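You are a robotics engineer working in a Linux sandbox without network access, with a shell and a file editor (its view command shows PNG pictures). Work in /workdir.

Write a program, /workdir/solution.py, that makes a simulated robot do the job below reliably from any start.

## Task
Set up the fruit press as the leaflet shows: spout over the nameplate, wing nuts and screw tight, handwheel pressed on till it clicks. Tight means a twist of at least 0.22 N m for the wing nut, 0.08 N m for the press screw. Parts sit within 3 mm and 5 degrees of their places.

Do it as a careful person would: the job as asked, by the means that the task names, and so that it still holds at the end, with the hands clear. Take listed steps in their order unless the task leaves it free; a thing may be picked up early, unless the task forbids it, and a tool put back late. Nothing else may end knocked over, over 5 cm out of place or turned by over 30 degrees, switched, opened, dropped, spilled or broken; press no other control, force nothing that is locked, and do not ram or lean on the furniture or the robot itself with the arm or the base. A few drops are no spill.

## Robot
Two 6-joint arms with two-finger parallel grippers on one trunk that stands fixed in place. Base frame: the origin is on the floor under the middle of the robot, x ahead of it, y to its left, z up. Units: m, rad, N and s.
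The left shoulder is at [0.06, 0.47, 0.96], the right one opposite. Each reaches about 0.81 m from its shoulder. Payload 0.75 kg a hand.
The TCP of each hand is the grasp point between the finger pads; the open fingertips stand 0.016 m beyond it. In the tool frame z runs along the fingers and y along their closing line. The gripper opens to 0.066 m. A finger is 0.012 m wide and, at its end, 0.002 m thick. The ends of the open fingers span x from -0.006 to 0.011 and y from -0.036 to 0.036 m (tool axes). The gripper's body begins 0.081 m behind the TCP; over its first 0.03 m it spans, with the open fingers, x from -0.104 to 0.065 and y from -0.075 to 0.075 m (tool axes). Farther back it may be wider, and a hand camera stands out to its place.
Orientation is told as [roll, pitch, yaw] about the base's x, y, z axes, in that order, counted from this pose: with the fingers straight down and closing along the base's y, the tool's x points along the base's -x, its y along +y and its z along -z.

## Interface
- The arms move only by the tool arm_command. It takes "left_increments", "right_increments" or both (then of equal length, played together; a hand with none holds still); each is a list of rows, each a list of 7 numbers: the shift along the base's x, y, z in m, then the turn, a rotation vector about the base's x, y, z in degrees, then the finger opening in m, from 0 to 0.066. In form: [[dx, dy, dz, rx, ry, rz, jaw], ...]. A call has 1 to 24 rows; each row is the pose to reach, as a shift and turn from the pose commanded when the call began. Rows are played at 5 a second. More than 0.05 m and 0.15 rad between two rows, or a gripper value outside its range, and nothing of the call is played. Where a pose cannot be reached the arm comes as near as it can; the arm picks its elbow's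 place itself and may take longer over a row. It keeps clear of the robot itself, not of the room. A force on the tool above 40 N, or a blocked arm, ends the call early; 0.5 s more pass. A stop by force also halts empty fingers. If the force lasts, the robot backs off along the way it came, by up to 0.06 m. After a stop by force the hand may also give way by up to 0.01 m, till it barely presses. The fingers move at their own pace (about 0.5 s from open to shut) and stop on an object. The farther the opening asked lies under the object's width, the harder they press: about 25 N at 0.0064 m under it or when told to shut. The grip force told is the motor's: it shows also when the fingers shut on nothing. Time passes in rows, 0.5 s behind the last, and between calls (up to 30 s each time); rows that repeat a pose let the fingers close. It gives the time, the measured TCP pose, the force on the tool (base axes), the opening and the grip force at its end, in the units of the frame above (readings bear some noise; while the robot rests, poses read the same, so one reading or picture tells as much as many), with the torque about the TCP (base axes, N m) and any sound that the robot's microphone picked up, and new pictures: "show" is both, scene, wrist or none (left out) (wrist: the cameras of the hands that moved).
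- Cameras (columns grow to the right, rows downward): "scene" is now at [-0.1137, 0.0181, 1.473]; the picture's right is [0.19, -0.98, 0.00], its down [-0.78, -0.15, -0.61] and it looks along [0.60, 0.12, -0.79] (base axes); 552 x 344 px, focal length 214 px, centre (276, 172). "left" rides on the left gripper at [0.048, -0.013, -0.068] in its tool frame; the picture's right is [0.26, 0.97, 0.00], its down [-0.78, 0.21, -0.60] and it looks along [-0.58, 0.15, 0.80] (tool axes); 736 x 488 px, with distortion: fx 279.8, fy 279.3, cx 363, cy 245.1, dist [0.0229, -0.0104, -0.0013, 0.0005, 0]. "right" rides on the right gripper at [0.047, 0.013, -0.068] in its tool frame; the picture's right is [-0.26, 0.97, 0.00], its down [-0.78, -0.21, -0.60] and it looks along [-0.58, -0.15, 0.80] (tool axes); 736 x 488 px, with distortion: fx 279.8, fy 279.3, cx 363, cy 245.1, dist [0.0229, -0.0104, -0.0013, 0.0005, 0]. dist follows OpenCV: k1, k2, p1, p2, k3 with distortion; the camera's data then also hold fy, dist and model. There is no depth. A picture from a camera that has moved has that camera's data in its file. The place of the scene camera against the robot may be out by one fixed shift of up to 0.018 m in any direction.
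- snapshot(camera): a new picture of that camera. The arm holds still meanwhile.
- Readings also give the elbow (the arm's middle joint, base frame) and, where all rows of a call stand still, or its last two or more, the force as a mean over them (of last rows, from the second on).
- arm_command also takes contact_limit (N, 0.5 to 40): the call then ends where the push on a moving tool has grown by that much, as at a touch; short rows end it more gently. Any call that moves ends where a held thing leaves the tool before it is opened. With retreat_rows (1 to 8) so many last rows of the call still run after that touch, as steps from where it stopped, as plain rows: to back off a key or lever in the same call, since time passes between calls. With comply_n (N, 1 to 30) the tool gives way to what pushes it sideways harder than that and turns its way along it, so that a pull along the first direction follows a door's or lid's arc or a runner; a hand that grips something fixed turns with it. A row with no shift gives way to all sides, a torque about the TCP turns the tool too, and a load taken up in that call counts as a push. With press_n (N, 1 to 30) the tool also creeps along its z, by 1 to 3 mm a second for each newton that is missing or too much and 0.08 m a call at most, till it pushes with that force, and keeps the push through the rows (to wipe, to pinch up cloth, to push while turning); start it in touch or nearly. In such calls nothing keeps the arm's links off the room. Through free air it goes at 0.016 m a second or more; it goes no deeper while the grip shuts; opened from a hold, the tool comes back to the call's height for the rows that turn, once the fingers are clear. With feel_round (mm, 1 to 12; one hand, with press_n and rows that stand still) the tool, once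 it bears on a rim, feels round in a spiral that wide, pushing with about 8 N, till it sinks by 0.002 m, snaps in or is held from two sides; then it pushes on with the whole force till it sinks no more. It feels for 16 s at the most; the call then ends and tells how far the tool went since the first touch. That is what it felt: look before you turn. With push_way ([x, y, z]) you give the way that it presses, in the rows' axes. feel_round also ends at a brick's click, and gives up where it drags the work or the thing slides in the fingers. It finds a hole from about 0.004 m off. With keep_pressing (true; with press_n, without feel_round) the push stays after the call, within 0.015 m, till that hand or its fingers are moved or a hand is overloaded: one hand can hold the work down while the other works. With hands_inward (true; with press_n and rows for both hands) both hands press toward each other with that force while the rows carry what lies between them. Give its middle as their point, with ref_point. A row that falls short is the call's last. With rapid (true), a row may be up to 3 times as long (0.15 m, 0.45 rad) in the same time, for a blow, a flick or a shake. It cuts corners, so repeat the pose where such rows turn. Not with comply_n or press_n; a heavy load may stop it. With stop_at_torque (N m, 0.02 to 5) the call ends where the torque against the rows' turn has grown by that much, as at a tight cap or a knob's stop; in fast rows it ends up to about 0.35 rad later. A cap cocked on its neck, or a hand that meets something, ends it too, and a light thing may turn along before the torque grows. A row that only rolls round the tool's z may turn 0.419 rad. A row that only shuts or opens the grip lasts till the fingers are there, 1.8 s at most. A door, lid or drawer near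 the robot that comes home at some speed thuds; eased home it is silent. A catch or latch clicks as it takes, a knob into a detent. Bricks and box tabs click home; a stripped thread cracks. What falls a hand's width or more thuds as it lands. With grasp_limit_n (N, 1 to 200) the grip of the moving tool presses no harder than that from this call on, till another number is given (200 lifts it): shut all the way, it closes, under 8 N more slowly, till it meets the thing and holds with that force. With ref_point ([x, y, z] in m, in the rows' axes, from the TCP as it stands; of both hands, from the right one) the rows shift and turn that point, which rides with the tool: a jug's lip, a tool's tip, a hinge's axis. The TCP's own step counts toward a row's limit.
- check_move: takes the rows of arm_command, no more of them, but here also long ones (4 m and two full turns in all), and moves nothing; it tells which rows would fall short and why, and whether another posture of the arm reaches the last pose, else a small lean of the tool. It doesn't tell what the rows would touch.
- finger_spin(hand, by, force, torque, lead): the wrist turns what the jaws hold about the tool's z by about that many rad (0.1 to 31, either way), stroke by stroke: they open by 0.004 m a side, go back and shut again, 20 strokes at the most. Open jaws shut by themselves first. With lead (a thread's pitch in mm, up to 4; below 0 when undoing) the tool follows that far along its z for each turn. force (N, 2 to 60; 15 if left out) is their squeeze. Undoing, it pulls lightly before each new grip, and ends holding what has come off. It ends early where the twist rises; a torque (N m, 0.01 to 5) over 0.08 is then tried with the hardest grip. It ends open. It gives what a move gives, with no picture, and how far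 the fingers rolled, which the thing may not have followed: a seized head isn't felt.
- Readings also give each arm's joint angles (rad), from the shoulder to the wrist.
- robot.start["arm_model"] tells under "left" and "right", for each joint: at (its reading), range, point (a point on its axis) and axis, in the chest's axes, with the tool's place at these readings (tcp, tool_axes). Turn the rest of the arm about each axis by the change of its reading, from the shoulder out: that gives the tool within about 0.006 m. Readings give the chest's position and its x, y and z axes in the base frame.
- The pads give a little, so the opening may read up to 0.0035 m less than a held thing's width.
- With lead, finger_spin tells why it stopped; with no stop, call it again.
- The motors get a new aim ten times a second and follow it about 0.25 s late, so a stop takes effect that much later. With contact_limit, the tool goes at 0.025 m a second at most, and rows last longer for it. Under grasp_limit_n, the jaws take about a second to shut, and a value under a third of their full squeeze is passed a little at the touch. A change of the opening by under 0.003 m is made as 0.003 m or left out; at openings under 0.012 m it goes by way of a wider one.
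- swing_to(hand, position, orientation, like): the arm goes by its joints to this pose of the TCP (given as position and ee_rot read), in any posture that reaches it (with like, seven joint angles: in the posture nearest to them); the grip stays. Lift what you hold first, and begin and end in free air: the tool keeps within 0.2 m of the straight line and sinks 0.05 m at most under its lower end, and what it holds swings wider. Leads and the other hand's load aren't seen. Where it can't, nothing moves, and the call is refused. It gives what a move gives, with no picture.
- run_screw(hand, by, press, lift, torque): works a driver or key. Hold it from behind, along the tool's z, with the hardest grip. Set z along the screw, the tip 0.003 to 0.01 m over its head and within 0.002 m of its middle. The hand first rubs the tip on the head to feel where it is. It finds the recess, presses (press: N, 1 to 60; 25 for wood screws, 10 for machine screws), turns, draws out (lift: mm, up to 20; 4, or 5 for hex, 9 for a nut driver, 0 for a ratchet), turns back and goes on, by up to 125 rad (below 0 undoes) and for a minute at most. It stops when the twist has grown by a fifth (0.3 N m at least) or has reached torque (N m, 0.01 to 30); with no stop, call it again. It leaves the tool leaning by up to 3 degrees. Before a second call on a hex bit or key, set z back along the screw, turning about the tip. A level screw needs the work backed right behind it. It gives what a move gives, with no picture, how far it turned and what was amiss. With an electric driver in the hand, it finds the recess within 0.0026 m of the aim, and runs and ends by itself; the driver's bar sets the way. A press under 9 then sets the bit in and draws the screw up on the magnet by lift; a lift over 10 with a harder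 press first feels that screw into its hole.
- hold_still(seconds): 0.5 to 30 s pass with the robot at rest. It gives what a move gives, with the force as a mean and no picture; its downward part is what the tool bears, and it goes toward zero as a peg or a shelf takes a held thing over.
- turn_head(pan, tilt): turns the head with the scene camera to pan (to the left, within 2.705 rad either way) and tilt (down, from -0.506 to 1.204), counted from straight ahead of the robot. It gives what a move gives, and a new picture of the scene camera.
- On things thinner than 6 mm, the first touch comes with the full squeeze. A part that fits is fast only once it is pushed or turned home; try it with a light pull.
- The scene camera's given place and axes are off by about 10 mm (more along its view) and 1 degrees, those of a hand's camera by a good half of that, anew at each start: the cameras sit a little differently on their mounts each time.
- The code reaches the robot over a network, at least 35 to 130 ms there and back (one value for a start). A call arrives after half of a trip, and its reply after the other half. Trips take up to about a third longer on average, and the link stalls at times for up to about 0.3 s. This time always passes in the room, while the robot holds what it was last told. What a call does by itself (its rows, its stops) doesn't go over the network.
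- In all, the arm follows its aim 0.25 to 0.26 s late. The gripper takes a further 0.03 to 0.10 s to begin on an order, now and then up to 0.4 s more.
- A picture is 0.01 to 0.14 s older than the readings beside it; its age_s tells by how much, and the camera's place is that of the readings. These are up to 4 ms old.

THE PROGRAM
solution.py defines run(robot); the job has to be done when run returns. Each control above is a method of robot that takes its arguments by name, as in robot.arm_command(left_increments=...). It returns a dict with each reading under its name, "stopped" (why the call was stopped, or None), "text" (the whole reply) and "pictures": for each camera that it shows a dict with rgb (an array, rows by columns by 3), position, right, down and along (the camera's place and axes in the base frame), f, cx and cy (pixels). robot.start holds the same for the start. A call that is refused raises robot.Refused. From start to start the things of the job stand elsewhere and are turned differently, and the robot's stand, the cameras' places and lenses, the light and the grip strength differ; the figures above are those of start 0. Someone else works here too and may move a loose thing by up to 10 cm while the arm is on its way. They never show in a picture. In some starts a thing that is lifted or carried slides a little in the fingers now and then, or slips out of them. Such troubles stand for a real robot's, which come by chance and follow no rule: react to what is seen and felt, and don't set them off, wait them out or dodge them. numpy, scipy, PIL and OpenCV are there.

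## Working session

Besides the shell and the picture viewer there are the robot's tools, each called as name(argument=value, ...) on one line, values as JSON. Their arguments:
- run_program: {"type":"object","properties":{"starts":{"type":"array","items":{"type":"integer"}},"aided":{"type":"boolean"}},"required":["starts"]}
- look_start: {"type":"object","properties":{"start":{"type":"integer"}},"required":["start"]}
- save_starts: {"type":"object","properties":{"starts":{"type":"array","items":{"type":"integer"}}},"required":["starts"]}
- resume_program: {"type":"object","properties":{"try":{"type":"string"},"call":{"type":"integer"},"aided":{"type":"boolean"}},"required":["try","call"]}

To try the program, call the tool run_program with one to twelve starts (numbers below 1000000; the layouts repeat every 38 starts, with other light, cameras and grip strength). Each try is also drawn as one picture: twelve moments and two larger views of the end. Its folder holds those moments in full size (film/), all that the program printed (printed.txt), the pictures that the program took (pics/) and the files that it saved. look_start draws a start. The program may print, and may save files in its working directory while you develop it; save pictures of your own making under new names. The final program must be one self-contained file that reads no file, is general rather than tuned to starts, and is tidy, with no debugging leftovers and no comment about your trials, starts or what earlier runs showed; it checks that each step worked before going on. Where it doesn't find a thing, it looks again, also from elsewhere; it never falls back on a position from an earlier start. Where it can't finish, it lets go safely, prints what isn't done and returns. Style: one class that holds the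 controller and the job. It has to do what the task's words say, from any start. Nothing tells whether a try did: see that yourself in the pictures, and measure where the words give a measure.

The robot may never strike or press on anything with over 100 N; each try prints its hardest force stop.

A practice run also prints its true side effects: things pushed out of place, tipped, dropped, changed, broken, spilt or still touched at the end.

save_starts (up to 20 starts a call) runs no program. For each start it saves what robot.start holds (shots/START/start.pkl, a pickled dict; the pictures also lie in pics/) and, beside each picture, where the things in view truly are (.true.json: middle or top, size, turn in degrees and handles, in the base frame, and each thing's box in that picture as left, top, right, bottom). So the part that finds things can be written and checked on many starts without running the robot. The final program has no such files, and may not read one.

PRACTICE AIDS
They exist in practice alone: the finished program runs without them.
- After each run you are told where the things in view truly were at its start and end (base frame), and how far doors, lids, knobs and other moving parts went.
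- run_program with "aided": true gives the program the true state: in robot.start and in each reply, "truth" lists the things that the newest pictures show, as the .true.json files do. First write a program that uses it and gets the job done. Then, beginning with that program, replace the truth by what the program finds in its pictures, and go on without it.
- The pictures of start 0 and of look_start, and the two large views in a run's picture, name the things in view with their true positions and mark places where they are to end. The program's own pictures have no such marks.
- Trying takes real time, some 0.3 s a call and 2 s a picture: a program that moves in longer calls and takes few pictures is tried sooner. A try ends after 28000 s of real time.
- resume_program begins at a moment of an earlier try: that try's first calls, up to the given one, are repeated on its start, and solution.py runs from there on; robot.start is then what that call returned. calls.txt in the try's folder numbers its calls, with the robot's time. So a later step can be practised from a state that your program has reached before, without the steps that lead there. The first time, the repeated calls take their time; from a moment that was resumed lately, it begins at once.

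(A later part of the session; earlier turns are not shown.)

```bash
cd /workdir; cat src/f_skill.py src/e_find.py
```

```text
    # ------------------------------------------------------------ taking and setting down

    def alike(self, name, pose, period=None):
        """The poses in which a part looks the same; with a period of 0, all that come of turning it about its axis."""
        period = PARTS[name].period if period is None else period
        return [pose @ rot_z(turn) for turn in np.arange(0, 2 * PI - 0.01, period or PI / 12)]

    def press_before(self, name, base):
        """The press on a base at this pose, as it stands when a part's turn has come."""
        return apply(base, np.vstack([PARTS["base"].shape.cloud] + [BUILT[other] for other in ORDER[:ORDER.index(name)]]))

    def strain(self, hand, pose, rise):
        """How awkward a tool pose is, together with the rise from it; infinite beyond reach."""
        low = self.angles_for(hand, pose)
        joints = leeway(low)
        if joints >= 0:
            joints = min(joints, leeway(self.angles_for(hand, raised(pose, rise))))
        if joints < 0:
            return np.inf
        mishaps = sum((np.abs(offset(pose, other)) < (0.03, 0.03, 0.08, 0.3, 0.3, 0.3)).all() for other in self.mishaps[hand])
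        return 1.5 * mishaps + PI - tilt_of(pose) + 0.1 * abs(low[5]) + 0.1 * abs(low[3]) + 6 * max(0.2 - joints, 0)

    def holds(self, name, poses, rise, points, among, taking=False):
        """For each hand and grasp, the best of these poses of the part, with what it costs."""
        found = {}
        for hand, index in among:
            way, best = PARTS[name].grasps[index], Record(cost=np.inf)
            grip, jaw = (way.pose, way.opening) if taking else (way.hold, way.release)
            if self.headroom(poses[0] @ grip, jaw, False) < -0.0015:
                continue
            for strain, k in sorted((self.strain(hand, pose @ grip, rise), k) for k, pose in enumerate(poses)):
                if strain >= best.cost:
                    break
                room = min(self.clearance(raised(poses[k] @ grip, height), jaw, points) for height in (0, 0.015, 0.035))
                room = min(room, forearm_clearance(hand, backward(hand, poses[k] @ grip), points) - 0.005)
                cost = strain + max(0.007 - room, 0) / 0.005 + way.drawback
                if room > 0.001 and cost < best.cost and self.headroom(poses[k] @ grip, jaw) > -0.0015:
                    best = found[hand, index] = Record(cost=cost, pose=poses[k])
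        return found

    def carry_between(self, name, sources, targets):
        """The cheapest carry with a hand and grasp that suit both ends."""
        carries = [Record(hand=hand, way=PARTS[name].grasps[index], source=sources[hand, index].pose, goal=target.pose,
                          cost=sources[hand, index].cost + target.cost)
                   for (hand, index), target in targets.items() if (hand, index) in sources]
        return min(carries, key=lambda carry: carry.cost, default=Record(cost=np.inf))

    def free_poses(self, name, keep_off):
        """Ways to lay a part on the table, within where things stood at first, and the room it has at each."""
        spec, (low, high) = PARTS[name], self.table
        taken = np.ones(tuple(((high - low) / CELL + 2).astype(int))[::-1], np.uint8)
        for other, pose in [item for item in self.where.items() if item[0] != name] + [("base", pose) for pose in keep_off]:
            cv2.fillConvexPoly(taken, ((apply(pose, PARTS[other].footprint)[:, :2] - low) / CELL).round().astype(np.int32), 0)
        rooms = cv2.distanceTransform(taken, cv2.DIST_L2, 5).T * CELL
        inner = (spec.footprint + spec.footprint.mean(0)) / 2
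        spots, found = np.mgrid[low[0]:high[0]:0.015, low[1]:high[1]:0.015].reshape(2, -1).T, []
        for yaw in np.arange(0, max(spec.period, 0.1) - 0.01, PI / 8):
            rims = spots[:, None] + apply(rot_z(yaw) @ spec.rest, np.vstack([spec.footprint, inner]))[:, :2]
            inside = ((rims > low) & (rims < high)).all((1, 2)) & ((spots > low + 0.05) & (spots < high - (0, 0.05))).all(1)
            room = rooms[tuple(((rims[inside] - low) / CELL).round().astype(int).T)].min(0)
            found.append(np.c_[spots[inside], np.full(len(room), yaw), room][room > 0.015])
        return np.vstack(found)

    def stopovers(self, name, legs, keep_off):
        """Poses in which a part may wait between two carries, given what their hands and grasps cost; the likeliest first."""
        free = self.free_poses(name, keep_off)
        worry = 25 * np.maximum(0.05 - free[:, 3], 0) + 15 * np.maximum(PLATFORM[0] + 0.09 - free[:, 0], 0)
        spans = {hand: np.linalg.norm(free[:, :2] - SHOULDER[hand][:2], axis=1) for hand in HANDS}
        for costs in legs:
            worry += np.min([cost + 10 * np.maximum(np.abs(spans[hand] - 0.43) - 0.11, 0) for (hand, _), cost in costs.items()], 0)
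        worry += np.random.default_rng(0).uniform(0, 0.2, len(free))
        if name in NUTS and "beam" in self.fitted:
            for x, yaw in itertools.product((-0.055, 0.055), np.arange(8) * PI / 8):
                yield self.where["beam"] @ at(x, 0, 0.0158, yaw)
        for _ in range(min(200, len(free))):
            x, y, yaw, _ = free[worry.argmin()]
            worry += 0.7 * (np.hypot(free[:, 0] - x, free[:, 1] - y) < 0.06) * (1 + 9 * (free[:, 2] == yaw))
            yield at(x, y, TABLE, yaw) @ PARTS[name].rest

    def plan_carry(self, name, goals, keep_off=()):
        """The next carry that takes a part toward one of the goals: straight there, or by way of a stopover.
        Without goals it goes to a spot that is clear of the base at the poses to keep off."""
        def cheapest(found):
            return {key: found[key].cost for hand in HANDS
                    for key in sorted((key for key in found if key[0] == hand), key=lambda key: found[key].cost)[:5]}

        spec, points = PARTS[name], self.obstacles(name)
        firm = choices(name, 1)
        sources = self.holds(name, self.alike(name, self.where[name]), 0.03, points, choices(name), True)
        targets = self.holds(name, goals, spec.entry - spec.proud + 0.012, points, firm) if goals else {}
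        best = self.carry_between(name, sources, targets)
        best.last = True
        if best.cost < 2.5 or not sources or (goals and not targets):
            return best
        first = cheapest(sources)
        second = cheapest(targets) or {key: 0.0 for key in firm if spec.grasps[key[1]].lean < 0.01}
        around = np.vstack([points] + [self.press_before(name, pose) for pose in keep_off[-1:]])
        for count, pose in enumerate(self.stopovers(name, (first, second), keep_off)):
            if count > 40 and best.cost < count / 16:
                break
            alike = self.alike(name, pose)
            carry = self.carry_between(name, sources, self.holds(name, alike, 0.03, points, first))
            if carry.cost + 1 < best.cost:
                onward = self.holds(name, alike, 0.03, around, second, True)
                carry.cost += 1 + aloft(name, pose) + self.carry_between(name, onward, targets or onward).cost
                carry.last = False
                best = min(best, carry, key=lambda option: option.cost)
        return best

    def plan_righting(self, name, keep_off):
        """The carry that turns a toppled part as far upright as the table lets the hand lean; let go just above the
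        table, it tips on from there."""
        spec, pose, points = PARTS[name], self.where[name], self.obstacles(name)
        poses = self.alike(name, pose) if pose[2, 2] < -0.95 else [pose]
        sources = self.holds(name, poses, 0.03, points, choices(name, np.inf), True)
        need(sources, f"there is no way to take the toppled {name}")
        spots = self.stopovers(name, [{key: hold.cost for key, hold in sources.items()}], keep_off)
        best = Record(cost=np.inf)
        for spot in itertools.islice((spot for spot in spots if not aloft(name, spot)), 8):
            for tilt in np.radians([18, 48, 72, 90]):
                poses = [spot @ at(z=0.008, yaw=yaw) @ tipped(spec.shape, tilt) for yaw in np.arange(12) * PI / 6]
                carry = self.carry_between(name, sources, self.holds(name, poses, 0.03, points, sources))
                carry.cost, carry.last = carry.cost + 3 * tilt**2, False
                best = min(best, carry, key=lambda option: option.cost)
        return best

    def inspect(self, hand, name, least=0.55):
        return self.sight(hand, self.picture(hand), name, least)

    def standoff(self, hand, pose, rise):
        """A pose this much higher than the given one, drawn back toward the shoulder if need be."""
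        back = unit((SHOULDER[hand] - pose[:3, 3]) * [1, 1, 0])
        options = [at(*(back * k * 0.01 + UP * rise)) @ pose for k in range(8)]
        return next((option for option in options if leeway(self.angles_for(hand, option)) > 0), options[-1])

    def descend(self, hand, goal, stride=0.015):
        """Lowers the tool to the goal, or till it bears on something; gives how much higher it stopped."""
        for _ in range(20):
            miss = offset(self.tool(hand), goal)
            if -miss[2] < 0.0008:
                break
            down = np.clip(-0.8 * miss[2], 0.0015, stride)
            self.nudge(hand, np.r_[miss[:2], -down, miss[3:]], FINE * [1, 1, 0.3, 1, 1, 1])
            held_up = offset(self.tool(hand), goal)[2] - miss[2] < 0.7 * down
            if self.force(hand)[2] > (6 if held_up else 12):
                break
        return -offset(self.tool(hand), goal)[2]

    def rise(self, hand, height):
        """Lifts the tool, straight up at first."""
        goal = self.standoff(hand, self.tool(hand), height)
        if height > 0.035:
            self.nudge(hand, np.r_[0, 0, 0.025, 0, 0, 0])
        self.nudge(hand, offset(self.tool(hand), goal))

    def check_hold(self, hand, view):
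        """Fits the held part, to see how it sits in the fingers; if need be, allows for it having slid."""
        load, best = self.held[hand], Record(score=-1.0)
        for pose, doubt in [(load.pose, HOLD_DOUBT), (load.pose, 2.5 * HOLD_DOUBT)] + [(pose, 2.5 * HOLD_DOUBT) for pose in load.skewed]:
            if best.score < 0.72:
                slides = np.array([between(pose, step(0.01 * six) @ pose) / 0.01 for six in np.diag(doubt)])
                fit = fit_part(view, load.name, inverse(self.seat(hand)) @ pose, slides.T @ slides, self.screens(hand, load.name))
                best = fit if fit.score > best.score + 0.07 else best
        if best.score > 0.5:
            load.pose = self.seat(hand) @ best.pose
        return best

    def check_neighbours(self, hand, view, name):
        """Finds anew the loose things near a part that do not show where they were."""
        for other in [other for other in self.where if other not in self.fitted + ["base", name]]:
            spot = self.where[other][:3, 3]
            if np.linalg.norm(spot - self.where[name][:3, 3]) < 0.25:
                fit = self.match(hand, view, other)
                if fit.share > 0.7 and fit.score < 0.4:
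                    self.search(hand, view, other, spot, 0.14)

    def take(self, carry, name):
        """Picks a part up, or finds that it is gone."""
        hand, way, spec = carry.hand, carry.way, PARTS[name]
        grip = inverse(self.where[name]) @ carry.source @ way.pose
        self.stand_by(hand)
        self.jaw[hand] = OPEN
        self.travel(hand, self.standoff(hand, self.where[name] @ grip, 0.06))
        view = self.picture(hand)
        if not self.sight(hand, view, name, 0.45).good:
            if not self.search(hand, view, name, self.where[name][:3, 3], 0.14):
                self.lose(name, self.where[name][:3, 3])
            return False
        self.check_neighbours(hand, view, name)
        if self.clearance(self.where[name] @ grip, way.opening, self.obstacles(name)) < -0.002:
            return False
        self.jaw[hand] = way.opening
        top = apply(self.where[name], spec.shape.corners)[:, 2].max()
        above = top + 0.008 - apply(self.where[name] @ grip, [0.004, 0, 0.017])[2]
        self.nudge(hand, offset(self.tool(hand), raised(self.where[name] @ grip, above + 0.008)))
        fit = self.inspect(hand, name, 0.45)
        if fit.count > 40 and fit.score < 0.25:
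            self.lose(name, self.where[name][:3, 3])
            return False
        goal = self.where[name] @ grip
        self.settle(hand, raised(goal, above), FAIR, 3)
        need(self.descend(hand, goal) < 0.004, f"the fingers do not get round the {name}")
        self.settle(hand, goal, FAIR, 2)
        self.set_jaw(hand, 0.0)
        miss = (inverse(self.tool(hand)) @ goal)[:3, 3] * [1, 0, 1]
        poses = [at(*miss) @ inverse(pose) for pose in (way.hold, way.pose)]
        self.held[hand] = Record(name=name, pose=poses[0], skewed=poses[1:] * way.skewed, release=way.release, source=carry.source)
        height = max(0.035, self.on_press(name) * (spec.entry + 0.01))
        del self.where[name]
        need(self.width(hand) > EMPTY, f"the {name} is not between the fingers")
        if carry.last and self.in_seat(name, carry.source) and abs(offset(carry.source, carry.goal)[5]) < 0.2:
            return True
        self.rise(hand, height)
        under = PLATFORM[0] + 0.01 - apply(self.tool(hand) @ self.held[hand].pose, spec.shape.corners)[:, 0].min()
        if under > 0:
            self.nudge(hand, np.r_[under, 0, 0, 0, 0, 0])
        return True

    def let_go(self, hand):
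        load, self.held[hand] = self.held[hand], None
        self.note(load.name, self.tool(hand) @ load.pose, [0.002, 0.002, 0.002, 0.03, 0.03, 0.06])
        self.set_jaw(hand, load.release)

    def set_down(self, hand, pose):
        """Lays the held part down, feeling for the touch; one that is to tip over is let go at the pose, and sought anew."""
        load = self.held[hand]
        tipping = abs(tilt_of(pose) - tilt_of(PARTS[load.name].rest)) > 0.3 and bool(PARTS[load.name].falls)
        self.check_hold(hand, self.picture(hand))
        self.travel(hand, self.standoff(hand, pose @ inverse(load.pose), 0.04))
        self.check_hold(hand, self.picture(hand))
        self.descend(hand, raised(pose @ inverse(load.pose), 0.012))
        self.descend(hand, raised(pose @ inverse(load.pose), 0.0 if tipping else -0.012), 0.004)
        self.let_go(hand)
        if tipping:
            self.lose(load.name, pose[:3, 3])
        elif not aloft(load.name, pose):
            self.lay_flat(load.name, self.where[load.name], 0.004)
        self.rise(hand, 0.06)
        if not tipping:
            self.inspect(hand, load.name)

    def fetch(self, name, goals, keep_off=()):
        """Gets a part into the hand that can bring it to one of the goals, and gives that carry.  Without goals it
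        lays the part aside."""
        for _ in range(6):
            self.find_missing()
            carry = self.plan_righting(name, keep_off) if toppled(name, self.where[name]) else self.plan_carry(name, goals, keep_off)
< truncated lines 248-280 >
...ks = (like == cv2.dilate(like, np.ones((7, 7)))) & (like > 0.04)
        spots = spots[peaks][np.argsort(-like[peaks])]
        return spots[self.unhidden(hand, view, name, apply(back, spots), 0.004 * (name != "base") - 0.001)]

    def guesses(self, hand, view, name, spots, rest):
        """Poses in this rest on the table, near these spots, in which a part matches the picture; the best first."""
        spec, camera, found = PARTS[name], self.tool(hand) @ self.seat(hand), []
        fingers, blurred = self.screens(hand, name)[:1], Record(**vars(view))
        blurred.grain = cv2.GaussianBlur(suited(view, name).grain, (0, 0), 0.6 + 10 * spec.radius)
        period = max(spec.period, 0.01) if abs(rest[2, 2]) > 0.99 else 2 * PI
        for spot in spots:
            slide = int((0.012 + 0.35 * spec.radius) * view.focal[0] / np.linalg.norm(spot - camera[:3, 3]))
            tried = [best_shift(blurred, spec.shape, inverse(camera) @ at(*spot[:2], TABLE, yaw) @ rest, slide, fingers)
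                     for yaw in np.arange(0, period, min(0.012 / spec.radius, 0.3))]
            for pose, match in sorted(tried, key=lambda option: -option[1])[:2]:
                flat = camera @ pose @ inverse(rest)
                ray = flat[:3, 3] - camera[:3, 3]
                found.append((match, at(*camera[:3, 3] + ray * (TABLE - camera[2, 3]) / ray[2], yaw_of(flat)) @ rest))
        return [pose for match, pose in sorted(found, key=lambda option: -option[0])]

    def lay_flat(self, name, pose, doubt):
        """Takes a part to lie on the table, about in this pose."""
        rest = nearest_rest(name, pose)
        pose = pose @ inverse(rest)
        turn = min(15 * doubt, 0.25 if PARTS[name].period or abs(rest[2, 2]) < 0.99 else 0.075)
        self.note(name, at(*pose[:2, 3], TABLE, yaw_of(pose)) @ rest, [doubt, doubt, 0.0004, 0.003, 0.003, turn], rest)

    def glint(self, hand, view, pose):
        """How far the screw at this pose in the camera shows light and shade, with plain table all round it."""
        angle = np.arange(40) * PI / 20
        around = apply(pose @ inverse(LYING), np.c_[0.052 * np.cos(angle), 0.034 * np.sin(angle), 0 * angle])
        shown, pixels = self.unhidden(hand, view, "screw", around, 0.004), project(view, around)[None]
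        colour = np.log((sample(cv2.GaussianBlur(view.rgb, (0, 0), 2), pixels)[0] + 1) / view.table)
        calm = sample(cv2.GaussianBlur(view.slope, (0, 0), 2), pixels)[0] < 1.5 + 2 * np.percentile(view.slope, 25)
        plain = shown & calm & (np.abs(colour.mean(1)) < 0.4) & (np.ptp(colour, axis=1) < 0.12)
        body = np.mgrid[0:0.001, -0.004:0.0041:0.002, 0:0.064:0.002].reshape(3, -1).T
        dark, light = np.percentile(sample(view.tones, project(view, apply(pose, body))[None])[0, :, 0], [5, 95])
        return min(1, plain.sum() / max(0.7 * shown.sum(), 6)) * min(1, (light - dark) / (0.55 * view.table.mean()))

    def bore_shows(self, view, pose):
        """Whether the underside of a part at this pose in the camera shows the dark hole in its middle."""
        angle = np.arange(12) * PI / 6
        points = np.array([np.c_[radius * np.cos(angle), radius * np.sin(angle), 0 * angle] for radius in (0.002, 0.0085)])
        middle, around = np.median(sample(view.tones, project(view, apply(pose, points)))[..., 0], 1)
        return middle < 0.7 * around

    def best_find(self, hand, view, name, poses, aslant=False):
        """The best fit of a part near these poses on the table, or propped up aslant near them."""
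        spec, best, before = PARTS[name], Record(quality=0.0), (dict(self.where), self.spread.copy())
        for pose in poses:
            if aslant:
                self.note(name, raised(pose, 0.008), 2 * STRAY)
            else:
                self.lay_flat(name, pose, 0.005)
            fit = self.match(hand, view, name, aslant)
            fit.aslant, fit.quality = aslant, (fit.score + fit.likeness) * min(1, fit.share / (0.45 if name == "base" else 0.8))
            fit.quality *= self.glint(hand, view, fit.pose) if name == "screw" else 0.93 if aslant else 1.0
            if pose[2, 2] < -0.99:
                fit.quality *= 1.2 if self.bore_shows(view, fit.pose) else 0.5
            best = max(best, fit, key=lambda option: option.quality)
        self.where, self.spread = before
        return best

    def mistaken(self, hand, view, name, spot):
        """Whether a known part shows where this one seems to be; one that does not show there counts as lost."""
        for other, pose in list(self.where.items()):
            if other != name and np.linalg.norm(pose[:3, 3] - spot) < 0.018:
                if PARTS[other].rough <= PARTS[name].rough and self.match(hand, view, other).score > 0.6:
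                    return True
                if other != "base":
                    self.lose(other, spot)
        return False

    def search(self, hand, view, name, centre=UP, radius=np.inf):
        """Looks for a part that lies anywhere on the table, or within a radius.  A doubtful find is kept as a hint,
        and counts once a close look from elsewhere bears it out."""
        spec, camera = PARTS[name], self.tool(hand) @ self.seat(hand)
        spots = [spot for spot in self.tinted(hand, view, name) if np.hypot(*(spot - centre)[:2]) < radius]
        poses = self.guesses(hand, view, name, spots[:3 if spec.radius > 0.06 else 6], spec.rest)
        fallen = [self.guesses(hand, view, name, spots[:3], rest)[:3] for rest in spec.falls if name in self.lost]
        best = self.best_find(hand, view, name, sum(fallen, poses[:5]))
        if name in self.lost and 0.4 < best.quality / spec.sure < 0.9:
            near = [pose for pose in poses if np.hypot(*(pose[:3, 3] - self.lost[name])[:2]) < 0.15][:3]
            near += [pose for some in fallen if near for pose in some[:1]]
            best = max(best, self.best_find(hand, view, name, near, True), key=lambda option: option.quality)
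        self.log('search', hand, name, round(best.quality, 2), (camera @ best.pose)[:3, 3].round(3) if best.quality else '', best.quality and (best.aslant, np.degrees(tilt_of(camera @ best.pose)).round()))
        if best.quality < 0.35 * spec.sure:
            return False
        find = Record(name=name, quality=best.quality, spot=(camera @ best.pose)[:3, 3], eye=camera[:3, 3])
        borne_out = np.linalg.norm(best.pose[:3, 3]) < 0.35 and any(
            hint.name == name and hint.quality > 0.85 * spec.sure and np.linalg.norm(hint.spot - find.spot) < 0.008
            and np.linalg.norm(hint.eye - find.eye) > 0.04 for hint in self.hints)
        if best.quality < spec.sure * (0.85 if borne_out else 1.0):
            self.hints.append(find)
            return False
        if self.mistaken(hand, view, name, find.spot):
            return False
        if best.aslant:
            self.note(name, camera @ best.pose, 2 * STRAY)
        else:
            self.lay_flat(name, camera @ best.pose, 0.1)
        expected = self.expect(hand, name)
        self.learn(expected, fit_edges(suited(view, name), spec.shape, best.pose, expected.pose, np.linalg.inv(expected.spread),
                                       self.screens(hand, name), [2 * spec.rough]))
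        self.lost.pop(name, None)
        return True

    def missing(self):
        carried = [load.name for load in self.held.values() if load]
        return [name for name in PARTS if name not in self.where and name not in carried]

    def scan(self, hand):
        """Takes a picture, checks the known parts in it and looks for the others."""
        view = self.picture(hand)
        for name in [name for name in PARTS if name in self.where]:
            fit = self.sight(hand, view, name, 0.68)
            if name == "base" and fit.good and not self.fitted:
                self.votes += self.nameplate_vote(hand, view, fit)
        for name in self.missing():
            self.search(hand, view, name)
        return view

    def look_at(self, hand, spot, reach, turn, lean, spin=0.0):
        """Goes where the camera shows a spot from about this side; tells whether it could."""
        for more in (0.0, 0.2, 0.4, 0.6):
            pose = self.viewpoint(hand, spot, reach, self.bearing(hand, spot) + turn, lean + more, spin)
            if leeway(self.angles_for(hand, pose)) > 0 and self.headroom(pose, OPEN) > 0.03:
                points = self.obstacles()
                if min(self.clearance(pose, OPEN, points), forearm_clearance(hand, backward(hand, pose), points)) > 0.025:
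                    self.stand_by(hand)
                    self.jaw[hand] = OPEN
                    self.travel(hand, pose)
                    return True
        return False

    def look_for(self, name, spot, reach):
        """Looks at a spot from several sides, till the part is found."""
        spot = np.array([*spot[:2], TABLE + 0.01])
        for turn, lean in ((0.0, 0.15), (0.8, 0.35), (-0.8, 0.35)):
            if name not in self.where and self.look_at(self.nearest(spot), spot, reach, turn, lean):
                self.scan(self.nearest(spot))

    def overview(self, whole):
        """Passes over the table with both hands; unless the whole is asked for, only while something is missing,
        and each time from somewhat other places."""
        for hand, side in zip(HANDS, (1, -1)):
            for x, y, lean in OVERVIEW:
                if whole or self.missing():
                    dx, dy, turn = self.chance.uniform(-1, 1, 3) * (0.025, 0.05, 0.5) * (not whole)
                    self.stand_by(hand)
                    self.jaw[hand] = OPEN
                    self.travel(hand, pointing((x + dx, side * y + dy, 1.05), -0.26 * side, lean, turn))
                    self.scan(hand)

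    def follow_hints(self):
        """Takes a closer look at the doubtful finds of the parts that are still missing; new ones come first."""
        def promise(hint):
            return hint.quality - 0.3 * sum(np.linalg.norm(hint.spot - spot) < 0.03 for spot in self.followed)

        for name in self.missing():
            seen = []
            for hint in sorted((hint for hint in self.hints if hint.name == name), key=promise, reverse=True):
                among = hint.spot[0] < min([0.3] + [pose[0, 3] for pose in self.where.values()]) + 0.44
                if among and len(seen) < 3 and all(np.linalg.norm(hint.spot - spot) > 0.05 for spot in seen):
                    seen.append(hint.spot)
                    self.look_for(name, hint.spot, 0.24 + PARTS[name].radius)
            self.followed += seen
        self.hints = []

    def lose(self, name, spot):
        self.where.pop(name, None)
        self.lost[name] = np.array(spot)

    def find_missing(self):
        """Finds what has been moved or dropped: first near where it was, then anywhere."""
        for name, spot in list(self.lost.items()):
            self.look_for(name, spot, 0.3)
        self.follow_hints()
        self.overview(False)
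        self.follow_hints()
        need(not self.missing(), "not found: " + ", ".join(self.missing()))

    def survey(self):
        """Finds all parts, and with them calibrates both arms."""
        if not self.where:
            for hand in HANDS:
                self.swing(hand, PARKED[hand])
            self.overview(True)
        self.find_missing()
        rims = np.vstack([apply(pose, PARTS[name].footprint)[:, :2] for name, pose in self.where.items()])
        low, high = rims.min(0) - 0.03, rims.max(0) + 0.03
        front = self.front_edge(low[0] + 0.03) if low[0] > PLATFORM[0] + 0.01 else 0.0
        self.table = np.array([max(front, PLATFORM[0] + 0.01), low[1]]), np.minimum(high, (low[0] + 0.43, 1))

    def front_edge(self, inside):
        """Where the table ends toward the robot, going by its colour from a line that is still on it."""
        hand = HANDS[1]
        self.stand_by(hand)
        self.travel(hand, pointing((0.26, -0.15, 1.05), 0.26))
        view = self.picture(hand)
        x, y = np.mgrid[inside + 0.06:inside - 0.12:-0.003, -0.4:0.1:0.005]
        seen = apply(inverse(self.tool(hand) @ self.seat(hand)), np.dstack([x, y, np.full(x.shape, TABLE)]))
        shown = self.unhidden(hand, view, None, seen, 0.005)
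        colours = np.log(sample(cv2.GaussianBlur(view.rgb, (0, 0), 1.2), project(view, seen)) + 1)
        colours -= np.median(colours[shown & (x > inside)], 0)
        plain = shown & (np.abs(colours.mean(2)) < 0.5) & (np.ptp(colours, axis=2) < 0.12)
        ended = (x[:, 0] < inside) & (plain.sum(1) <= 0.5 * shown.sum(1))
        return x[ended.argmax(), 0] + 0.003 if ended.any() else inside - 0.03

    def nameplate_vote(self, hand, view, fit):
        """Above zero if the base's side in view bears out that the nameplate is toward the base's -y, else below."""
        side = np.sign(inverse(fit.pose)[1, 3])
        x, z = np.meshgrid(np.arange(-0.11, 0.111, 0.001), np.arange(0.008, 0.021, 0.001))
        face = np.dstack([x, np.full(x.shape, side * 0.0794), z])
        pixels, shown = project(view, apply(fit.pose, face)), self.unhidden(hand, view, "base", apply(fit.pose, face[6]), 0.002)
        middle, ends = shown & (np.abs(x[0]) < 0.035), shown & (np.abs(x[0]) > 0.055)
        tall = np.linalg.norm(pixels[0, 110] - pixels[-1, 110])
        squareness = side * unit(inverse(fit.pose)[:3, 3] - face[6, 110])[1]
        if squareness < 0.15 or middle.sum() < 50 or ends.sum() < 20 or tall < 2:
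            return 0.0
        tone = sample(view.tones, pixels)[..., 0].mean(0)
        plainness = np.clip((tone[middle].mean() / np.median(tone[ends]) - 0.89) / 0.08, -1, 1)
        return side * plainness * min(1, squareness / 0.3)

    def face_base(self):
        """Studies the base with both cameras, and turns its frame so that the nameplate is toward its -y."""
        for hand in HANDS:
            base, good = self.where["base"], 0
            middle = apply(base, [0, 0, 0.06])
            across = wrap(yaw_of(base) + PI / 2 - self.bearing(hand, middle), PI)
            face = apply(base, [0, 0.079 * np.sign(np.sin(yaw_of(base) - self.bearing(hand, middle) - across)), 0.02])
            for view in ((face, 0.3, across, 0.3), (middle, 0.25, 0, 0.15), (face, 0.26, across / 2, 0.45),
                         (middle, 0.27, -0.9 * np.sign(across), 0.5), (face, 0.24, across, 0.6), (middle, 0.26, 0, 0.3, 1.5)):
                if (good < 3 or abs(self.votes) < 2) and self.look_at(hand, *view):
                    picture = self.picture(hand)
                    fit = self.sight(hand, picture, "base", 0.68)
                    good += fit.good
                    self.votes += self.nameplate_vote(hand, picture, fit) if fit.good else 0.0
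                    self.log('votes', self.votes)
            need(good >= 2, "the base is not seen well")
        need(abs(self.votes) > 0.9, "the nameplate is not found")
        if self.votes < 0:
            self.restate("base", rot_z(PI))
            self.votes = -self.votes
```

```bash
cd /workdir; cat src/g_job.py src/d_const.py
```

```text
    # ------------------------------------------------------------ the steps of the job

    def place_of(self, name, entering=False):
        """Where a part belongs on the press; on its way in, it keeps to the middle of its mate."""
        place = self.where["base"] @ at(self.studs.get(name, 0.0), 0, PARTS[name].seat)
        if name in MATES:
            mate, height, share = MATES[name]
            place[:2, 3] += max(share, 0.8 * entering) * (apply(self.where[mate], [0, 0, height]) - place[:3, 3])[:2]
        return place

    def in_seat(self, name, pose):
        """Whether a part at this pose is down in its place, and at most has to be centred there."""
        miss = offset(self.place_of(name), pose) if name in FREE and self.fitted == list(ORDER[:ORDER.index(name)]) else np.ones(6)
        return np.hypot(*miss[:2]) < 0.006 and miss[2] < 0.004 and tilt_of(pose) < 0.075

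    def look_round(self, hand, names):
        """Takes a picture, to see how the load is held and where these parts are; gives their fits."""
        view = self.picture(hand)
        if self.held[hand]:
            need(self.check_hold(hand, view).score > 0.4, f"the {self.held[hand].name} is not held as it should be")
        return [self.sight(hand, view, name) for name in names]

    def guides(self, name):
        """The parts that show the way to a part's place."""
        mates = [MATES[name][0]] if name in MATES else []
        return ["base"] + [other for other in ("pan", "beam") if other in self.fitted + mates and other not in mates][-1:] + mates

    def press(self, hand, force, rows, **options):
        """Pushes straight down with a force."""
        self.call("arm_command", **{hand + "_increments": [[0.0] * 6 + [float(self.jaw[hand])]] * rows},
                  press_n=force, push_way=[0.0, 0.0, -1.0], **options)
        self.lose_aim(hand)

    def goals(self, name):
        """The poses in which a part may be put on the press; on a thread it may begin at any turn."""
        place = self.where["base"] @ at(self.studs.get(name, 0.0), 0, PARTS[name].seat + PARTS[name].proud)
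        return self.alike(name, place, 0 if name in THREADS else None)

    def share_studs(self):
        """Gives each nut its stud, such that both are easy to carry."""
        def cost(studs):
            self.studs = studs
            return sum(min(self.plan_carry(name, self.goals(name)).cost, 50) for name in NUTS)

        self.studs = min((dict(zip(NUTS, STUDS)), dict(zip(NUTS, STUDS[::-1]))), key=cost)

    def bring(self, name):
        """Fetches a part; gives the hand that holds it and the turn that it is to have in its place."""
        if name in NUTS and not self.studs:
            self.find_missing()
            self.share_studs()
        carry = self.fetch(name, self.goals(name))
        yaw, period = yaw_of(inverse(self.where["base"]) @ carry.goal), PARTS[name].period
        return carry.hand, rot_z(yaw - (wrap(yaw, period) if period and name not in THREADS else 0))

    def held_over(self, hand, name, turn, height):
        """The tool pose that holds a part so high over its place."""
        place = self.place_of(name, height > PARTS[name].proud + 0.003)
        return raised(place @ turn @ inverse(self.held[hand].pose), height)

    def line_up(self, hand, name, turn):
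        """Carries the held part to just above its place."""
        goal, entry, scores = functools.partial(self.held_over, hand, name, turn), PARTS[name].entry, []
        self.travel(hand, self.standoff(hand, goal(0), entry + 0.03))
        for height in (0.014, 0.004):
            scores += [fit.score for fit in self.look_round(hand, self.guides(name)) if fit.count]
            need(max(scores, default=1) > 0.4, "the press is not where it was")
            self.descend(hand, goal(entry + height))
        self.settle(hand, goal(entry + 0.004))

    def lower(self, hand, name, turn):
        """Lowers the held part into its place, feeling round where it catches, and centres it within its play."""
        goal, spec = functools.partial(self.held_over, hand, name, turn), PARTS[name]
        for _ in range(3):
            self.descend(hand, goal(max(spec.proud, spec.entry - 0.012)), 0.005)
            if self.force(hand)[2] < 6 and self.descend(hand, goal(spec.proud + 0.004), 0.01) < 0.003:
                self.descend(hand, goal(-0.002), 0.005)
            self.look_round(hand, [])
            height = offset(self.place_of(name), self.tool(hand) @ self.held[hand].pose)[2]
            if height < spec.proud + 0.003:
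                for _ in range(8 * (name in FREE)):
                    miss = offset(self.tool(hand), goal(min(max(height, 0) + 0.001, spec.proud + 0.003)))
                    if np.hypot(*miss[:2]) > 0.0008 or abs(miss[5]) > 0.03:
                        self.nudge(hand, miss, CLOSE)
                return
            self.press(hand, 8, 2, feel_round=4)
            self.loosen(0.002)
            self.look_round(hand, self.guides(name))
        need(False, f"the {name} does not go into its place")

    def seated(self, hand, name, proud):
        """Looks whether a part sits in its place, at most so proud; in doubt, from other sides too."""
        seen, start = False, self.where[name]
        for turn in (None, 0.0, 0.7, -0.7):
            if turn is not None and not self.look_at(hand, start[:3, 3], 0.2, turn, 0.3):
                continue
            view = self.picture(hand)
            fit = [self.sight(hand, view, other, 0.65) for other in self.guides(name) + [name]][-1]
            if not fit.good and not seen and turn is not None:
                self.note(name, start, STRAY)
                fit = self.sight(hand, view, name, 0.65)
            if fit.good and fit.count >= 25:
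                seen, miss, tilt = True, between(self.place_of(name), self.where[name]), tilt_of(self.where[name])
                yaw = wrap(miss[5], PARTS[name].period) if name in ("pan", "beam") else 0.0
                self.log('SEATED', name, mm(miss), np.degrees(tilt))
                aside = max(np.hypot(*miss[:2]), np.hypot(*between(self.where["base"], self.where[name])[:2]) * (name in FREE))
                if aside < 0.0025 and miss[2] < proud + 0.0027 and max(tilt, abs(yaw)) < (0.13 if name in NUTS else 0.075):
                    return True
        if not seen:
            self.lose(name, start[:3, 3])
        return False

    def put_on(self, name):
        """Puts a part in its place, and checks it there."""
        proud = 0.0 if name == "bag" else 1.3 * PARTS[name].proud
        if not (self.on_press(name) and self.seated(self.nearest(self.where[name][:3, 3]), name, proud)):
            hand, turn = self.bring(name)
            self.clicked = False
            self.look_round(hand, [])
            if not self.in_seat(name, self.tool(hand) @ self.held[hand].pose):
                self.line_up(hand, name, turn)
            self.lower(hand, name, turn)
            self.let_go(hand)
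            self.rise(hand, 0.06)
            self.loosen(0.0005)
            need(self.seated(hand, name, proud), f"the {name} does not sit in its place")
        self.fitted.append(name)

    def twist(self, hand):
        """The torque that resists a clockwise roll of the downward tool."""
        return self.reading[hand + "_ft_torque"][2]

    def upright_grip(self, hand, name, wrist):
        """The tool straight above a nut or the screw and flat on its sides, with the wrist near this angle."""
        thread = THREADS[name]
        spot = apply(self.where[name], [0, 0, thread.height])
        tips = max(spot[2], self.where["beam"][2, 3] + thread.floor)
        pose = pointing((*spot[:2], tips + 0.017), yaw_of(self.where[name]) + thread.turn)
        wrist = max(wrist, LOWEST[5] + thread.flats / 2 - 0.1)
        return pose @ rot_z(round((wrist - self.angles_for(hand, pose)[5]) / thread.flats) * thread.flats)

    def stroke(self, hand, thread, proud):
        """Rolls the wrist on to the end of its range, or till the torque is there: slowly near the seat, and by small
        steps for a while after any resistance."""
        wary, near = 0, self.joints(hand)[5] + (proud - 0.0012) / thread.pitch * 2 * PI
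        for _ in range(120):
            left, free = np.array([HIGHEST[5] - 0.35, near]) - self.joints(hand)[5]
            wary = 10 if self.twist(hand) > 0.14 else wary - 1
            if self.twist(hand) >= thread.torque or left < (-0.3 if wary > 0 else 0.05):
                return
            if wary > 0:
                self.play(hand, [self.aim[hand] @ rot_z(0.03)] * 3)
                self.log('more', self.twist(hand), self.joints(hand)[5], backward(hand, self.aim[hand])[5])
            elif not self.roll(hand, self.resting(hand), min(left, max(free, thread.creep)), 0.14 if free > 0.5 else 0.05,
                               stop_at_torque=0.12):
                wary = 4

    def sight_turned(self, hand, name, turned):
        """Looks at a nut or the screw after a stroke, which it may have followed only in part."""
        thread, view = THREADS[name], self.picture(hand)
        self.loosen(0.0003)
        self.sight(hand, view, "beam")
        pose = self.where[name] @ at(z=-thread.pitch * turned / (2 * PI), yaw=-turned)
        poses = [pose @ rot_z(slip) for slip in np.arange(0, thread.flats, 0.09)]
        need(self.sight_among(hand, view, name, poses, [0.001] * 3 + [0.02, 0.02, 0.12]), f"the {name} is not on its thread")
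        return (inverse(self.where["beam"]) @ self.where[name])[2, 3] - PARTS[name].seat + PARTS["beam"].seat

    def tighten(self, name):
        """Turns a nut or the screw down, stroke by stroke, till it is in its seat and takes the torque."""
        hand, thread, turned = self.nearest(self.where[name][:3, 3]), THREADS[name], 0.0
        first = LOWEST[5] + 0.1 + thread.flats / 2
        self.stand_by(hand)
        self.jaw[hand] = 0.054
        self.travel(hand, self.standoff(hand, self.upright_grip(hand, name, first), 0.045))
        self.look_round(hand, ["base"])
        proud = self.sight_turned(hand, name, 0.0)
        self.settle(hand, raised(self.upright_grip(hand, name, self.joints(hand)[5]), 0.025), FAIR, 2)
        self.descend(hand, self.upright_grip(hand, name, self.joints(hand)[5]))
        for _ in range(30):
            grip = self.upright_grip(hand, name, self.joints(hand)[5])
            if not self.settle(hand, grip, LOOSE, 3):
                need(self.settle(hand, grip, 2 * LOOSE, 3), f"the hand does not come to rest at the {name}")
            self.set_jaw(hand, 0.0)
            need(EMPTY < self.width(hand) < 0.029, f"the {name} is not between the fingers")
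            start = self.joints(hand)[5]
            self.stroke(hand, thread, proud)
            tight, turned = self.twist(hand) >= thread.torque, self.joints(hand)[5] - start
            self.log('STROKE', round(turned, 2), self.twist(hand), round(proud * 1e3, 1), self.force(hand), self.width(hand))
            self.relax(hand)
            self.set_jaw(hand, 0.054)
            if not tight:
                self.settle(hand, frame(self.tool(hand)[:3, :3], grip[:3, 3] + 0.008 * UP), 2 * LOOSE, 3)
                flats = (self.joints(hand)[5] - LOWEST[5] - 0.1) // thread.flats
                self.roll(hand, self.aim[hand], -flats * thread.flats, 0.4)
            proud = self.sight_turned(hand, name, turned)
            if tight:
                self.rise(hand, 0.06)
                need(self.seated(hand, name, 0.0), f"the {name} binds short of its seat")
                return
        need(False, f"the {name} does not get tight")

    def click_home(self):
        """Presses on the handwheel's hub with the shut fingertips, harder and harder, till it clicks."""
        def goal(height):
            hub = apply(self.where["wheel"], [0, 0, 0.0184 + height])
            return pointing(hub, self.bearing(hand, hub)) @ at(-0.004, 0, -0.017)

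        hand = self.nearest(self.where["wheel"][:3, 3])
        if not self.clicked:
            self.stand_by(hand)
            self.travel(hand, self.standoff(hand, goal(0), 0.04))
            need(self.look_round(hand, ["base", "beam", "wheel"])[-1].good, "the handwheel is not where it was")
            self.set_jaw(hand, 0.0)
            self.settle(hand, goal(0.008), FAIR, 4)
            self.descend(hand, goal(-0.003), 0.004)
            for force in (12, 20, 26, 30):
                if not self.clicked:
                    self.press(hand, force, 10)
            for _ in range(8):
                if not self.clicked and self.force(hand)[2] < 35:
                    self.nudge(hand, np.r_[0, 0, -0.005, 0, 0, 0], learn=1.0)
            self.rise(hand, 0.05)
            self.set_jaw(hand, OPEN)
        need(self.clicked, "the handwheel does not click")
        need(self.seated(hand, "wheel", 0.0), "the handwheel does not sit in its place")

    # ------------------------------------------------------------ the whole job

    def free_hand(self, hand):
        """After a mishap: takes the strain off a hand, and lays its load back or notes it as lost."""
        load = self.held[hand]
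        self.relax(hand)
        if load and self.width(hand) < EMPTY:
            spot, self.held[hand] = (self.tool(hand) @ load.pose)[:3, 3], None
            if aloft(load.name, load.source) and np.hypot(*(spot - load.source[:3, 3])[:2]) < 0.01:
                self.note(load.name, load.source, [0.002, 0.002, 0.003, 0.03, 0.03, 0.1])
            else:
                self.lose(load.name, spot)
            load = None
        if not load:
            self.set_jaw(hand, min(self.width(hand) + 0.02, OPEN))
        if self.tool(hand)[2, 3] < 1.0:
            self.rise(hand, max(0.05, PARTS[load.name].entry + 0.01) if load else 0.05)
        if load:
            self.set_down(hand, load.source)

    def find_press(self):
        """Looks whether the base has been shifted, and moves what stands on it along."""
        before = self.where["base"]
        hand, doubt = self.nearest(before[:3, 3]), [0.006, 0.006, 0.0004, 0.002, 0.002, 0.05]
        for turn in (0.0, 0.8, -0.8):
            if self.look_at(hand, apply(before, [0, 0, 0.06]), 0.33, turn, 0.4):
                view = self.picture(hand)
                if self.sight(hand, view, "base", 0.68).good or self.sight_among(hand, view, "base", [before], doubt):
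                    break
                if self.search(hand, view, "base", before[:3, 3], 0.2):
                    self.note("base", min(self.alike("base", self.where["base"]), key=lambda pose: abs(between(before, pose)[5])), doubt)
                    self.sight(hand, view, "base")
                    break
        for name in [name for name in self.fitted if name in self.where]:
            self.note(name, self.where["base"] @ inverse(before) @ self.where[name], [0.001] * 3 + [0.01, 0.01, 0.03])

    def attempt(self, title, action, tries):
        """Tries a step, clearing up after each mishap; tells whether it worked."""
        for count in range(tries):
            try:
                if count:
                    self.clear_up()
                action()
                self.mark(title.split()[-1] + title[0])
                return True
            except (RuntimeError, self.robot.Refused, np.linalg.LinAlgError) as trouble:
                print(f"{title}: {trouble}")
                self.log('TROUBLE', title, trouble)
        return False

    def clear_up(self):
        for hand in HANDS:
            if self.held[hand] or np.linalg.norm(offset(self.measured(hand), PARKED[hand])[:3]) > 0.08:
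                self.mishaps[hand].append(self.tool(hand))
                self.free_hand(hand)
        if "base" in self.where:
            self.find_press()

    def withdraw(self):
        """Ends with empty hands, clear of everything."""
        for hand in HANDS:
            if self.held[hand]:
                self.free_hand(hand)
            self.park(hand)

    def steps(self):
        yield "find the parts", self.survey
        yield "draw the base within reach", self.tow
        yield "find the nameplate", self.face_base
        for name in ORDER:
            yield f"put on the {name}", functools.partial(self.put_on, name)
            if name in THREADS:
                yield f"tighten the {name}", functools.partial(self.tighten, name)
        yield "press the handwheel home", self.click_home

    def work(self, skip=0):
        steps = list(self.steps())[skip:]
        while steps and self.attempt(*steps[0], 6):
            steps.pop(0)
        self.attempt("withdraw", self.withdraw, 3)
        print("Not done: " + "; ".join(title for title, _ in steps) if steps else "The fruit press is set up.")


def run(robot):
    FruitPress(robot).work()
# ---------------------------------------------------------------- the job

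ORDER = ("pan", "basket", "bag", "plate", "block", "beam", "nut1", "nut2", "screw", "wheel")
# The parts that have play in their places.
FREE = ORDER[:5]
# What a part is centred on: the mate, the height on it, and how far that counts against the base's middle.
MATES = {"bag": ("basket", 0.03, 0.3), "plate": ("basket", 0.06, 0.3), "block": ("plate", 0.04, 0.3),
         "screw": ("beam", 0.0236, 1.0), "wheel": ("screw", 0.058, 1.0)}
NUT_THREAD = Record(pitch=0.00125, torque=0.4, creep=0.35, flats=PI, turn=0.0, height=0.002, floor=0.02)
THREADS = {"nut1": NUT_THREAD, "nut2": NUT_THREAD,
           "screw": Record(pitch=0.0015, torque=0.22, creep=0.15, flats=PI / 3, turn=PI / 6, height=0.041, floor=0.0266)}
NUTS, STUDS = ("nut1", "nut2"), (-0.1, 0.1)
# Each part in all the ways it may stand on the base, as a cloud of points.
BUILT = {name: np.vstack([apply(at(stud, 0, PARTS[name].seat, yaw), PARTS[name].shape.cloud)
                          for stud in (STUDS if name in NUTS else [0])
                          for yaw in {"pan": (0, PI), "nut1": (0, PI / 2)}.get(name, [0])]) for name in ORDER}
PARKED = {hand: pointing((0.3, SHOULDER[hand][1], 1.08), 0.0, 0.2) for hand in HANDS}
OVERVIEW = ((0.34, 0.11, 0.1), (0.43, 0.13, 0.2), (0.25, 0.13, 0.0), (0.26, 0.4, 0.0), (0.34, 0.42, 0.1), (0.42, 0.4, 0.2))
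PLATFORM = (0.19, 0.838)
UPRIGHT_REACH = 0.562
EMPTY = 0.0015
CELL = 0.005
SEARCH_STEP = 0.003
SEARCH_GRID = np.mgrid[0.17:0.8:SEARCH_STEP, -0.75:0.75:SEARCH_STEP]
# An arm's unknowns: its joints' offsets, the camera's seat, and a remainder that passes.
JOINTS, SEAT, REMAINDER = slice(0, 6), slice(6, 12), slice(12, 18)
ARM_DOUBT = np.r_[[28] * 6, 3, 3, 7, 5, 5, 5, 1, 1, 1, 3, 3, 3] * 0.001
HOLD_DOUBT = np.array([0.0015, 0.0012, 0.0015, 0.04, 0.06, 0.04])
STRAY = np.array([0.006, 0.006, 0.006, 0.1, 0.1, 0.15])
CLOSE = np.array([0.0005, 0.0005, 0.001, 0.015, 0.015, 0.01])
FINE = np.array([0.0007, 0.0007, 0.003, 0.015, 0.015, 0.008])
FAIR = np.array([0.0015, 0.0015, 0.004, 0.025, 0.025, 0.025])
LOOSE = np.array([0.0018, 0.0018, 0.002, 0.035, 0.035, 0.1])
```

```bash
cd /workdir; cat dev/core.py dev/stub.py; cat runs/044_start1003/printed.txt; tail -20 runs/044_start1003/calls.txt | cut -c1-300
```

```text
import sys,os;sys.path.insert(0,'/workdir/dev')
from harness import *
import glob
exec(compile(''.join(open(f).read() for f in sorted(glob.glob('/workdir/src/*.py'))),'/workdir/dev/all.py','exec'))
open('/workdir/dev/all.py','w').write(''.join(open(f).read() for f in sorted(glob.glob('/workdir/src/*.py'))))
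def pose_of(t):
    T=at(*t['centre'][:2],TABLE,np.radians(t['yaw']))
    if t['name']=='juice pan': T=T@at(0,.015)
    if t['name']=='press screw': T=at(*t['centre'],np.radians(t['yaw']+180))@rot_y(np.radians(79))@at(z=-.032)
    return T
def truth_poses(s):
    from lays import lay
    out={}
    for t in lay(s%38):
        if t['name'] not in NAMES: continue
        n=NAMES[t['name']];n=n if n!='nut' else 'nut2' if 'nut1' in out else 'nut1';T=at(*t['centre'][:2],TABLE,np.radians(t['yaw']))
        if n=='pan': T=T@at(0,.015)
        if n=='screw': T=at(*t['centre'],np.radians(t['yaw']+180))@rot_y(np.radians(79))@at(z=-.032)
        out[n]=T
    return out
def mm(v): return np.round(np.r_[np.asarray(v)[:3]*1e3,np.degrees(np.asarray(v)[3:])],1)
class Dev(FruitPress):
    "keeps overlays of the fits, and checkpoints"
    base_n=0;verbose=True
    def log(s,*a):
        with open('dev.txt','a') as f: print(s.robot.n+s.base_n,*a,file=f)
    def picture(s,hand):
        v=super().picture(hand);v.n=s.robot.n;v.hand=hand;return v
    def keep(s,hand,view,name,fit):
        px=visible_edges(view,PARTS[name].shape,fit.pose,s.screens(hand,name))[2]
        with open('fits.pkl','ab') as f: pickle.dump((getattr(view,'n',0),hand,name,fit.score,px),f)
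    def sight(s,hand,view,name,*a,**k):
        before=offset(s.tool(hand),s.where[name]);f=super().sight(hand,view,name,*a,**k);s.keep(hand,view,name,f)
        f.count and s.log('sight',hand,name,round(f.score,2),f.count,round(f.surprise,1),f.good,mm(offset(s.tool(hand),s.where[name])-before)[:3]);return f
    def check_hold(s,hand,view):
        b=s.held[hand].pose;f=super().check_hold(hand,view);s.keep(hand,view,s.held[hand].name,f)
        s.log('hold',s.held[hand].name,round(f.score,2),f.count,mm(between(b,s.held[hand].pose)),'w',s.width(hand));return f
    def settle(s,hand,goal,*a,**k):
        n=s.robot.n;b=mm(offset(goal,s.tool(hand)));r=super().settle(hand,goal,*a,**k);s.log('settle',r,s.robot.n-n,b,'->',mm(offset(goal,s.tool(hand))));return r
    def descend(s,hand,goal,*a,**k):
        n=s.robot.n;r=super().descend(hand,goal,*a,**k);s.log('descend',s.robot.n-n,mm(offset(goal,s.tool(hand))),s.force(hand));return r
    def call(s,name,**k):
        r=super().call(name,**k)
        if r.get('stopped') or r.get('heard') or 'out of reach' in r['text']: s.log('STOP',[l[:110] for l in r['text'].split('\n') if not l.startswith(('left_','right_','clock','chest','head','right j','left j'))])
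        return r
    def plan_carry(s,name,*a,**k):
        t=time.time();c=super().plan_carry(name,*a,**k)
        if c.cost<np.inf: s.log('PLAN',name,c.hand,'last' if c.last else c.goal[:2,3].round(2),round(c.cost,2),'lean',np.degrees(c.way.lean).round(),'drawback',c.way.drawback,round(time.time()-t,1),'s')
        return c
    def true_note(s,name):
        T=s.reading.get('truth') or [];b=[t for t in T if t['name']=='press base']
        if not b: return ''
        B=pose_of(b[0]);return [(mm(between(B,pose_of({**t,'name':t['name'].replace('press screw','')})))[[0,1,5]].tolist(),t['centre'][2],t['tilt']) for t in T if NAMES.get(t['name'])==name.rstrip('12') and t['centre'][2]>.775]
    def mark(s,tag):
        n=s.robot.n+s.base_n;s.log('MARK',tag,s.reading['clock'],s.true_note(tag[:-1]));pickle.dump({k:v for k,v in s.__dict__.items() if k!='robot'},open(f'state_{tag}.pkl','wb'))
        open(f'state_{tag}.n','w').write(str(n))
def resume(robot,run,tag,cls=Dev):
    d=glob.glob(f'/workdir/runs/{run}*')[0];s=cls.__new__(cls);s.__dict__.update(pickle.load(open(f'{d}/state_{tag}.pkl','rb')));s.robot=Logger(robot);s.base_n=int(open(f'{d}/state_{tag}.n').read());return s
def fits(run):
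    d=glob.glob(f'/workdir/runs/{run}*')[0];out=[]
    with open(d+'/fits.pkl','rb') as f:
        try:
            while 1: out.append(pickle.load(f))
        except EOFError: pass
    return d,out
def show(run,ns,cols=3,scale=.75,box=None,centre=None):
    d,F=fits(run);ims=[]
    for n in ns:
        for f in glob.glob(f'{d}/im{n:04d}_*.png'):
            fs=[x for x in F if x[0]==n];px=np.vstack([x[4] for x in fs]+[np.zeros((0,2))])
            ims.append(overlay(cv2.imread(f)[:,:,::-1],px,scale,box,f'{n} '+' '.join(f'{x[2]}{x[3]:.2f}' for x in fs),centre))
    mosaic(ims,cols=cols)

def hull_of(P):
    c=np.vstack([apply(p,PARTS[n].footprint)[:,:2] for n,p in P.items()]);return np.maximum(c.min(0)-.03,[PLATFORM[0]+.01,-9]),np.minimum(c.max(0)+.03,[c[:,0].min()+.40,9])
def replay(run,tag,cls=None,until=10**9):
    "offline: a program state at a mark, fed with the logged replies"
    os.chdir('/tmp');r=Replay(run,until);d=r.d;cls=cls or Quiet;s=cls.__new__(cls);s.__dict__.update(pickle.load(open(f'{d}/state_{tag}.pkl','rb')));s.base_n=0;s.robot=r;r.n=int(open(f'{d}/state_{tag}.n').read());return s
class Quiet(Dev):
    def log(s,*a): s.verbose and print(s.robot.n,*a)
    def keep(s,*a): pass
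    def mark(s,*a): pass
import sys; sys.path.insert(0,'/workdir/dev')
from core import *
def run(robot):
    Dev(Logger(robot)).work()
put on the screw: no free way
put on the screw: no free way
put on the screw: no free way
put on the screw: no free way
put on the screw: no free way
put on the screw: no free way
withdraw: no free way
withdraw: no free way
withdraw: no free way
Not done: put on the screw; tighten the screw; put on the wheel; press the handwheel home
846 1324.5 s arm_command
847 1324.5 s snapshot
848 1328.5 s arm_command
849 1329.9 s arm_command
850 1331.1 s arm_command
851 1331.2 s snapshot
852 1334.6 s arm_command
853 1336.0 s arm_command
854 1337.1 s arm_command
855 1337.2 s snapshot
856 1341.9 s arm_command
857 1343.3 s arm_command
858 1344.5 s arm_command
859 1344.5 s snapshot
860 1348.8 s arm_command
861 1348.8 s snapshot
862 1353.8 s arm_command
863 1353.8 s snapshot
864 1358.8 s arm_command
865 1358.8 s snapshot
```

```bash
cd /workdir; ls runs/044_start1003 runs/044_start1003/pics | tail -30; sed -n 825,846p runs/044_start1003/calls.txt; cat runs/044_start1003/pics/$(ls runs/044_start1003/pics | grep json | tail -1)
```

```text
826_left.json
826_left.png
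845_left.json
845_left.png
876_left.json
876_left.png
880_left.json
880_left.png
884_right.json
884_right.png
886_right.json
886_right.png
894_right.json
894_right.png
898_right.json
898_right.png
902_right.json
902_right.png
906_right.json
906_right.png
910_right.json
910_right.png
914_right.json
914_right.png
916_right.json
916_right.png
918_right.json
918_right.png
920_right.json
920_right.png
825 1292.5 s snapshot
826 1299.6 s arm_command
827 1300.8 s arm_command
828 1305.2 s arm_command
829 1305.3 s snapshot
830 1306.8 s arm_command
831 1306.8 s snapshot
832 1308.0 s arm_command
833 1309.0 s arm_command
834 1310.0 s arm_command
835 1311.0 s arm_command
836 1311.9 s arm_command
837 1313.1 s arm_command
838 1314.5 s arm_command
839 1314.6 s snapshot
840 1315.9 s arm_command
841 1317.0 s arm_command
842 1318.2 s arm_command
843 1318.3 s snapshot
844 1321.9 s arm_command
845 1323.3 s arm_command
846 1324.5 s arm_command
{"position": [0.4005, -0.3627, 1.1297], "right": [-0.987, -0.0183, -0.1593], "down": [-0.0397, 0.9904, 0.1326], "along": [0.1554, 0.1372, -0.9783], "f": 279.8, "cx": 363.0, "cy": 245.1, "fy": 279.3, "dist": [0.0229, -0.0104, -0.0013, 0.0005, 0], "model": "radial", "age_s": 0.019}
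```

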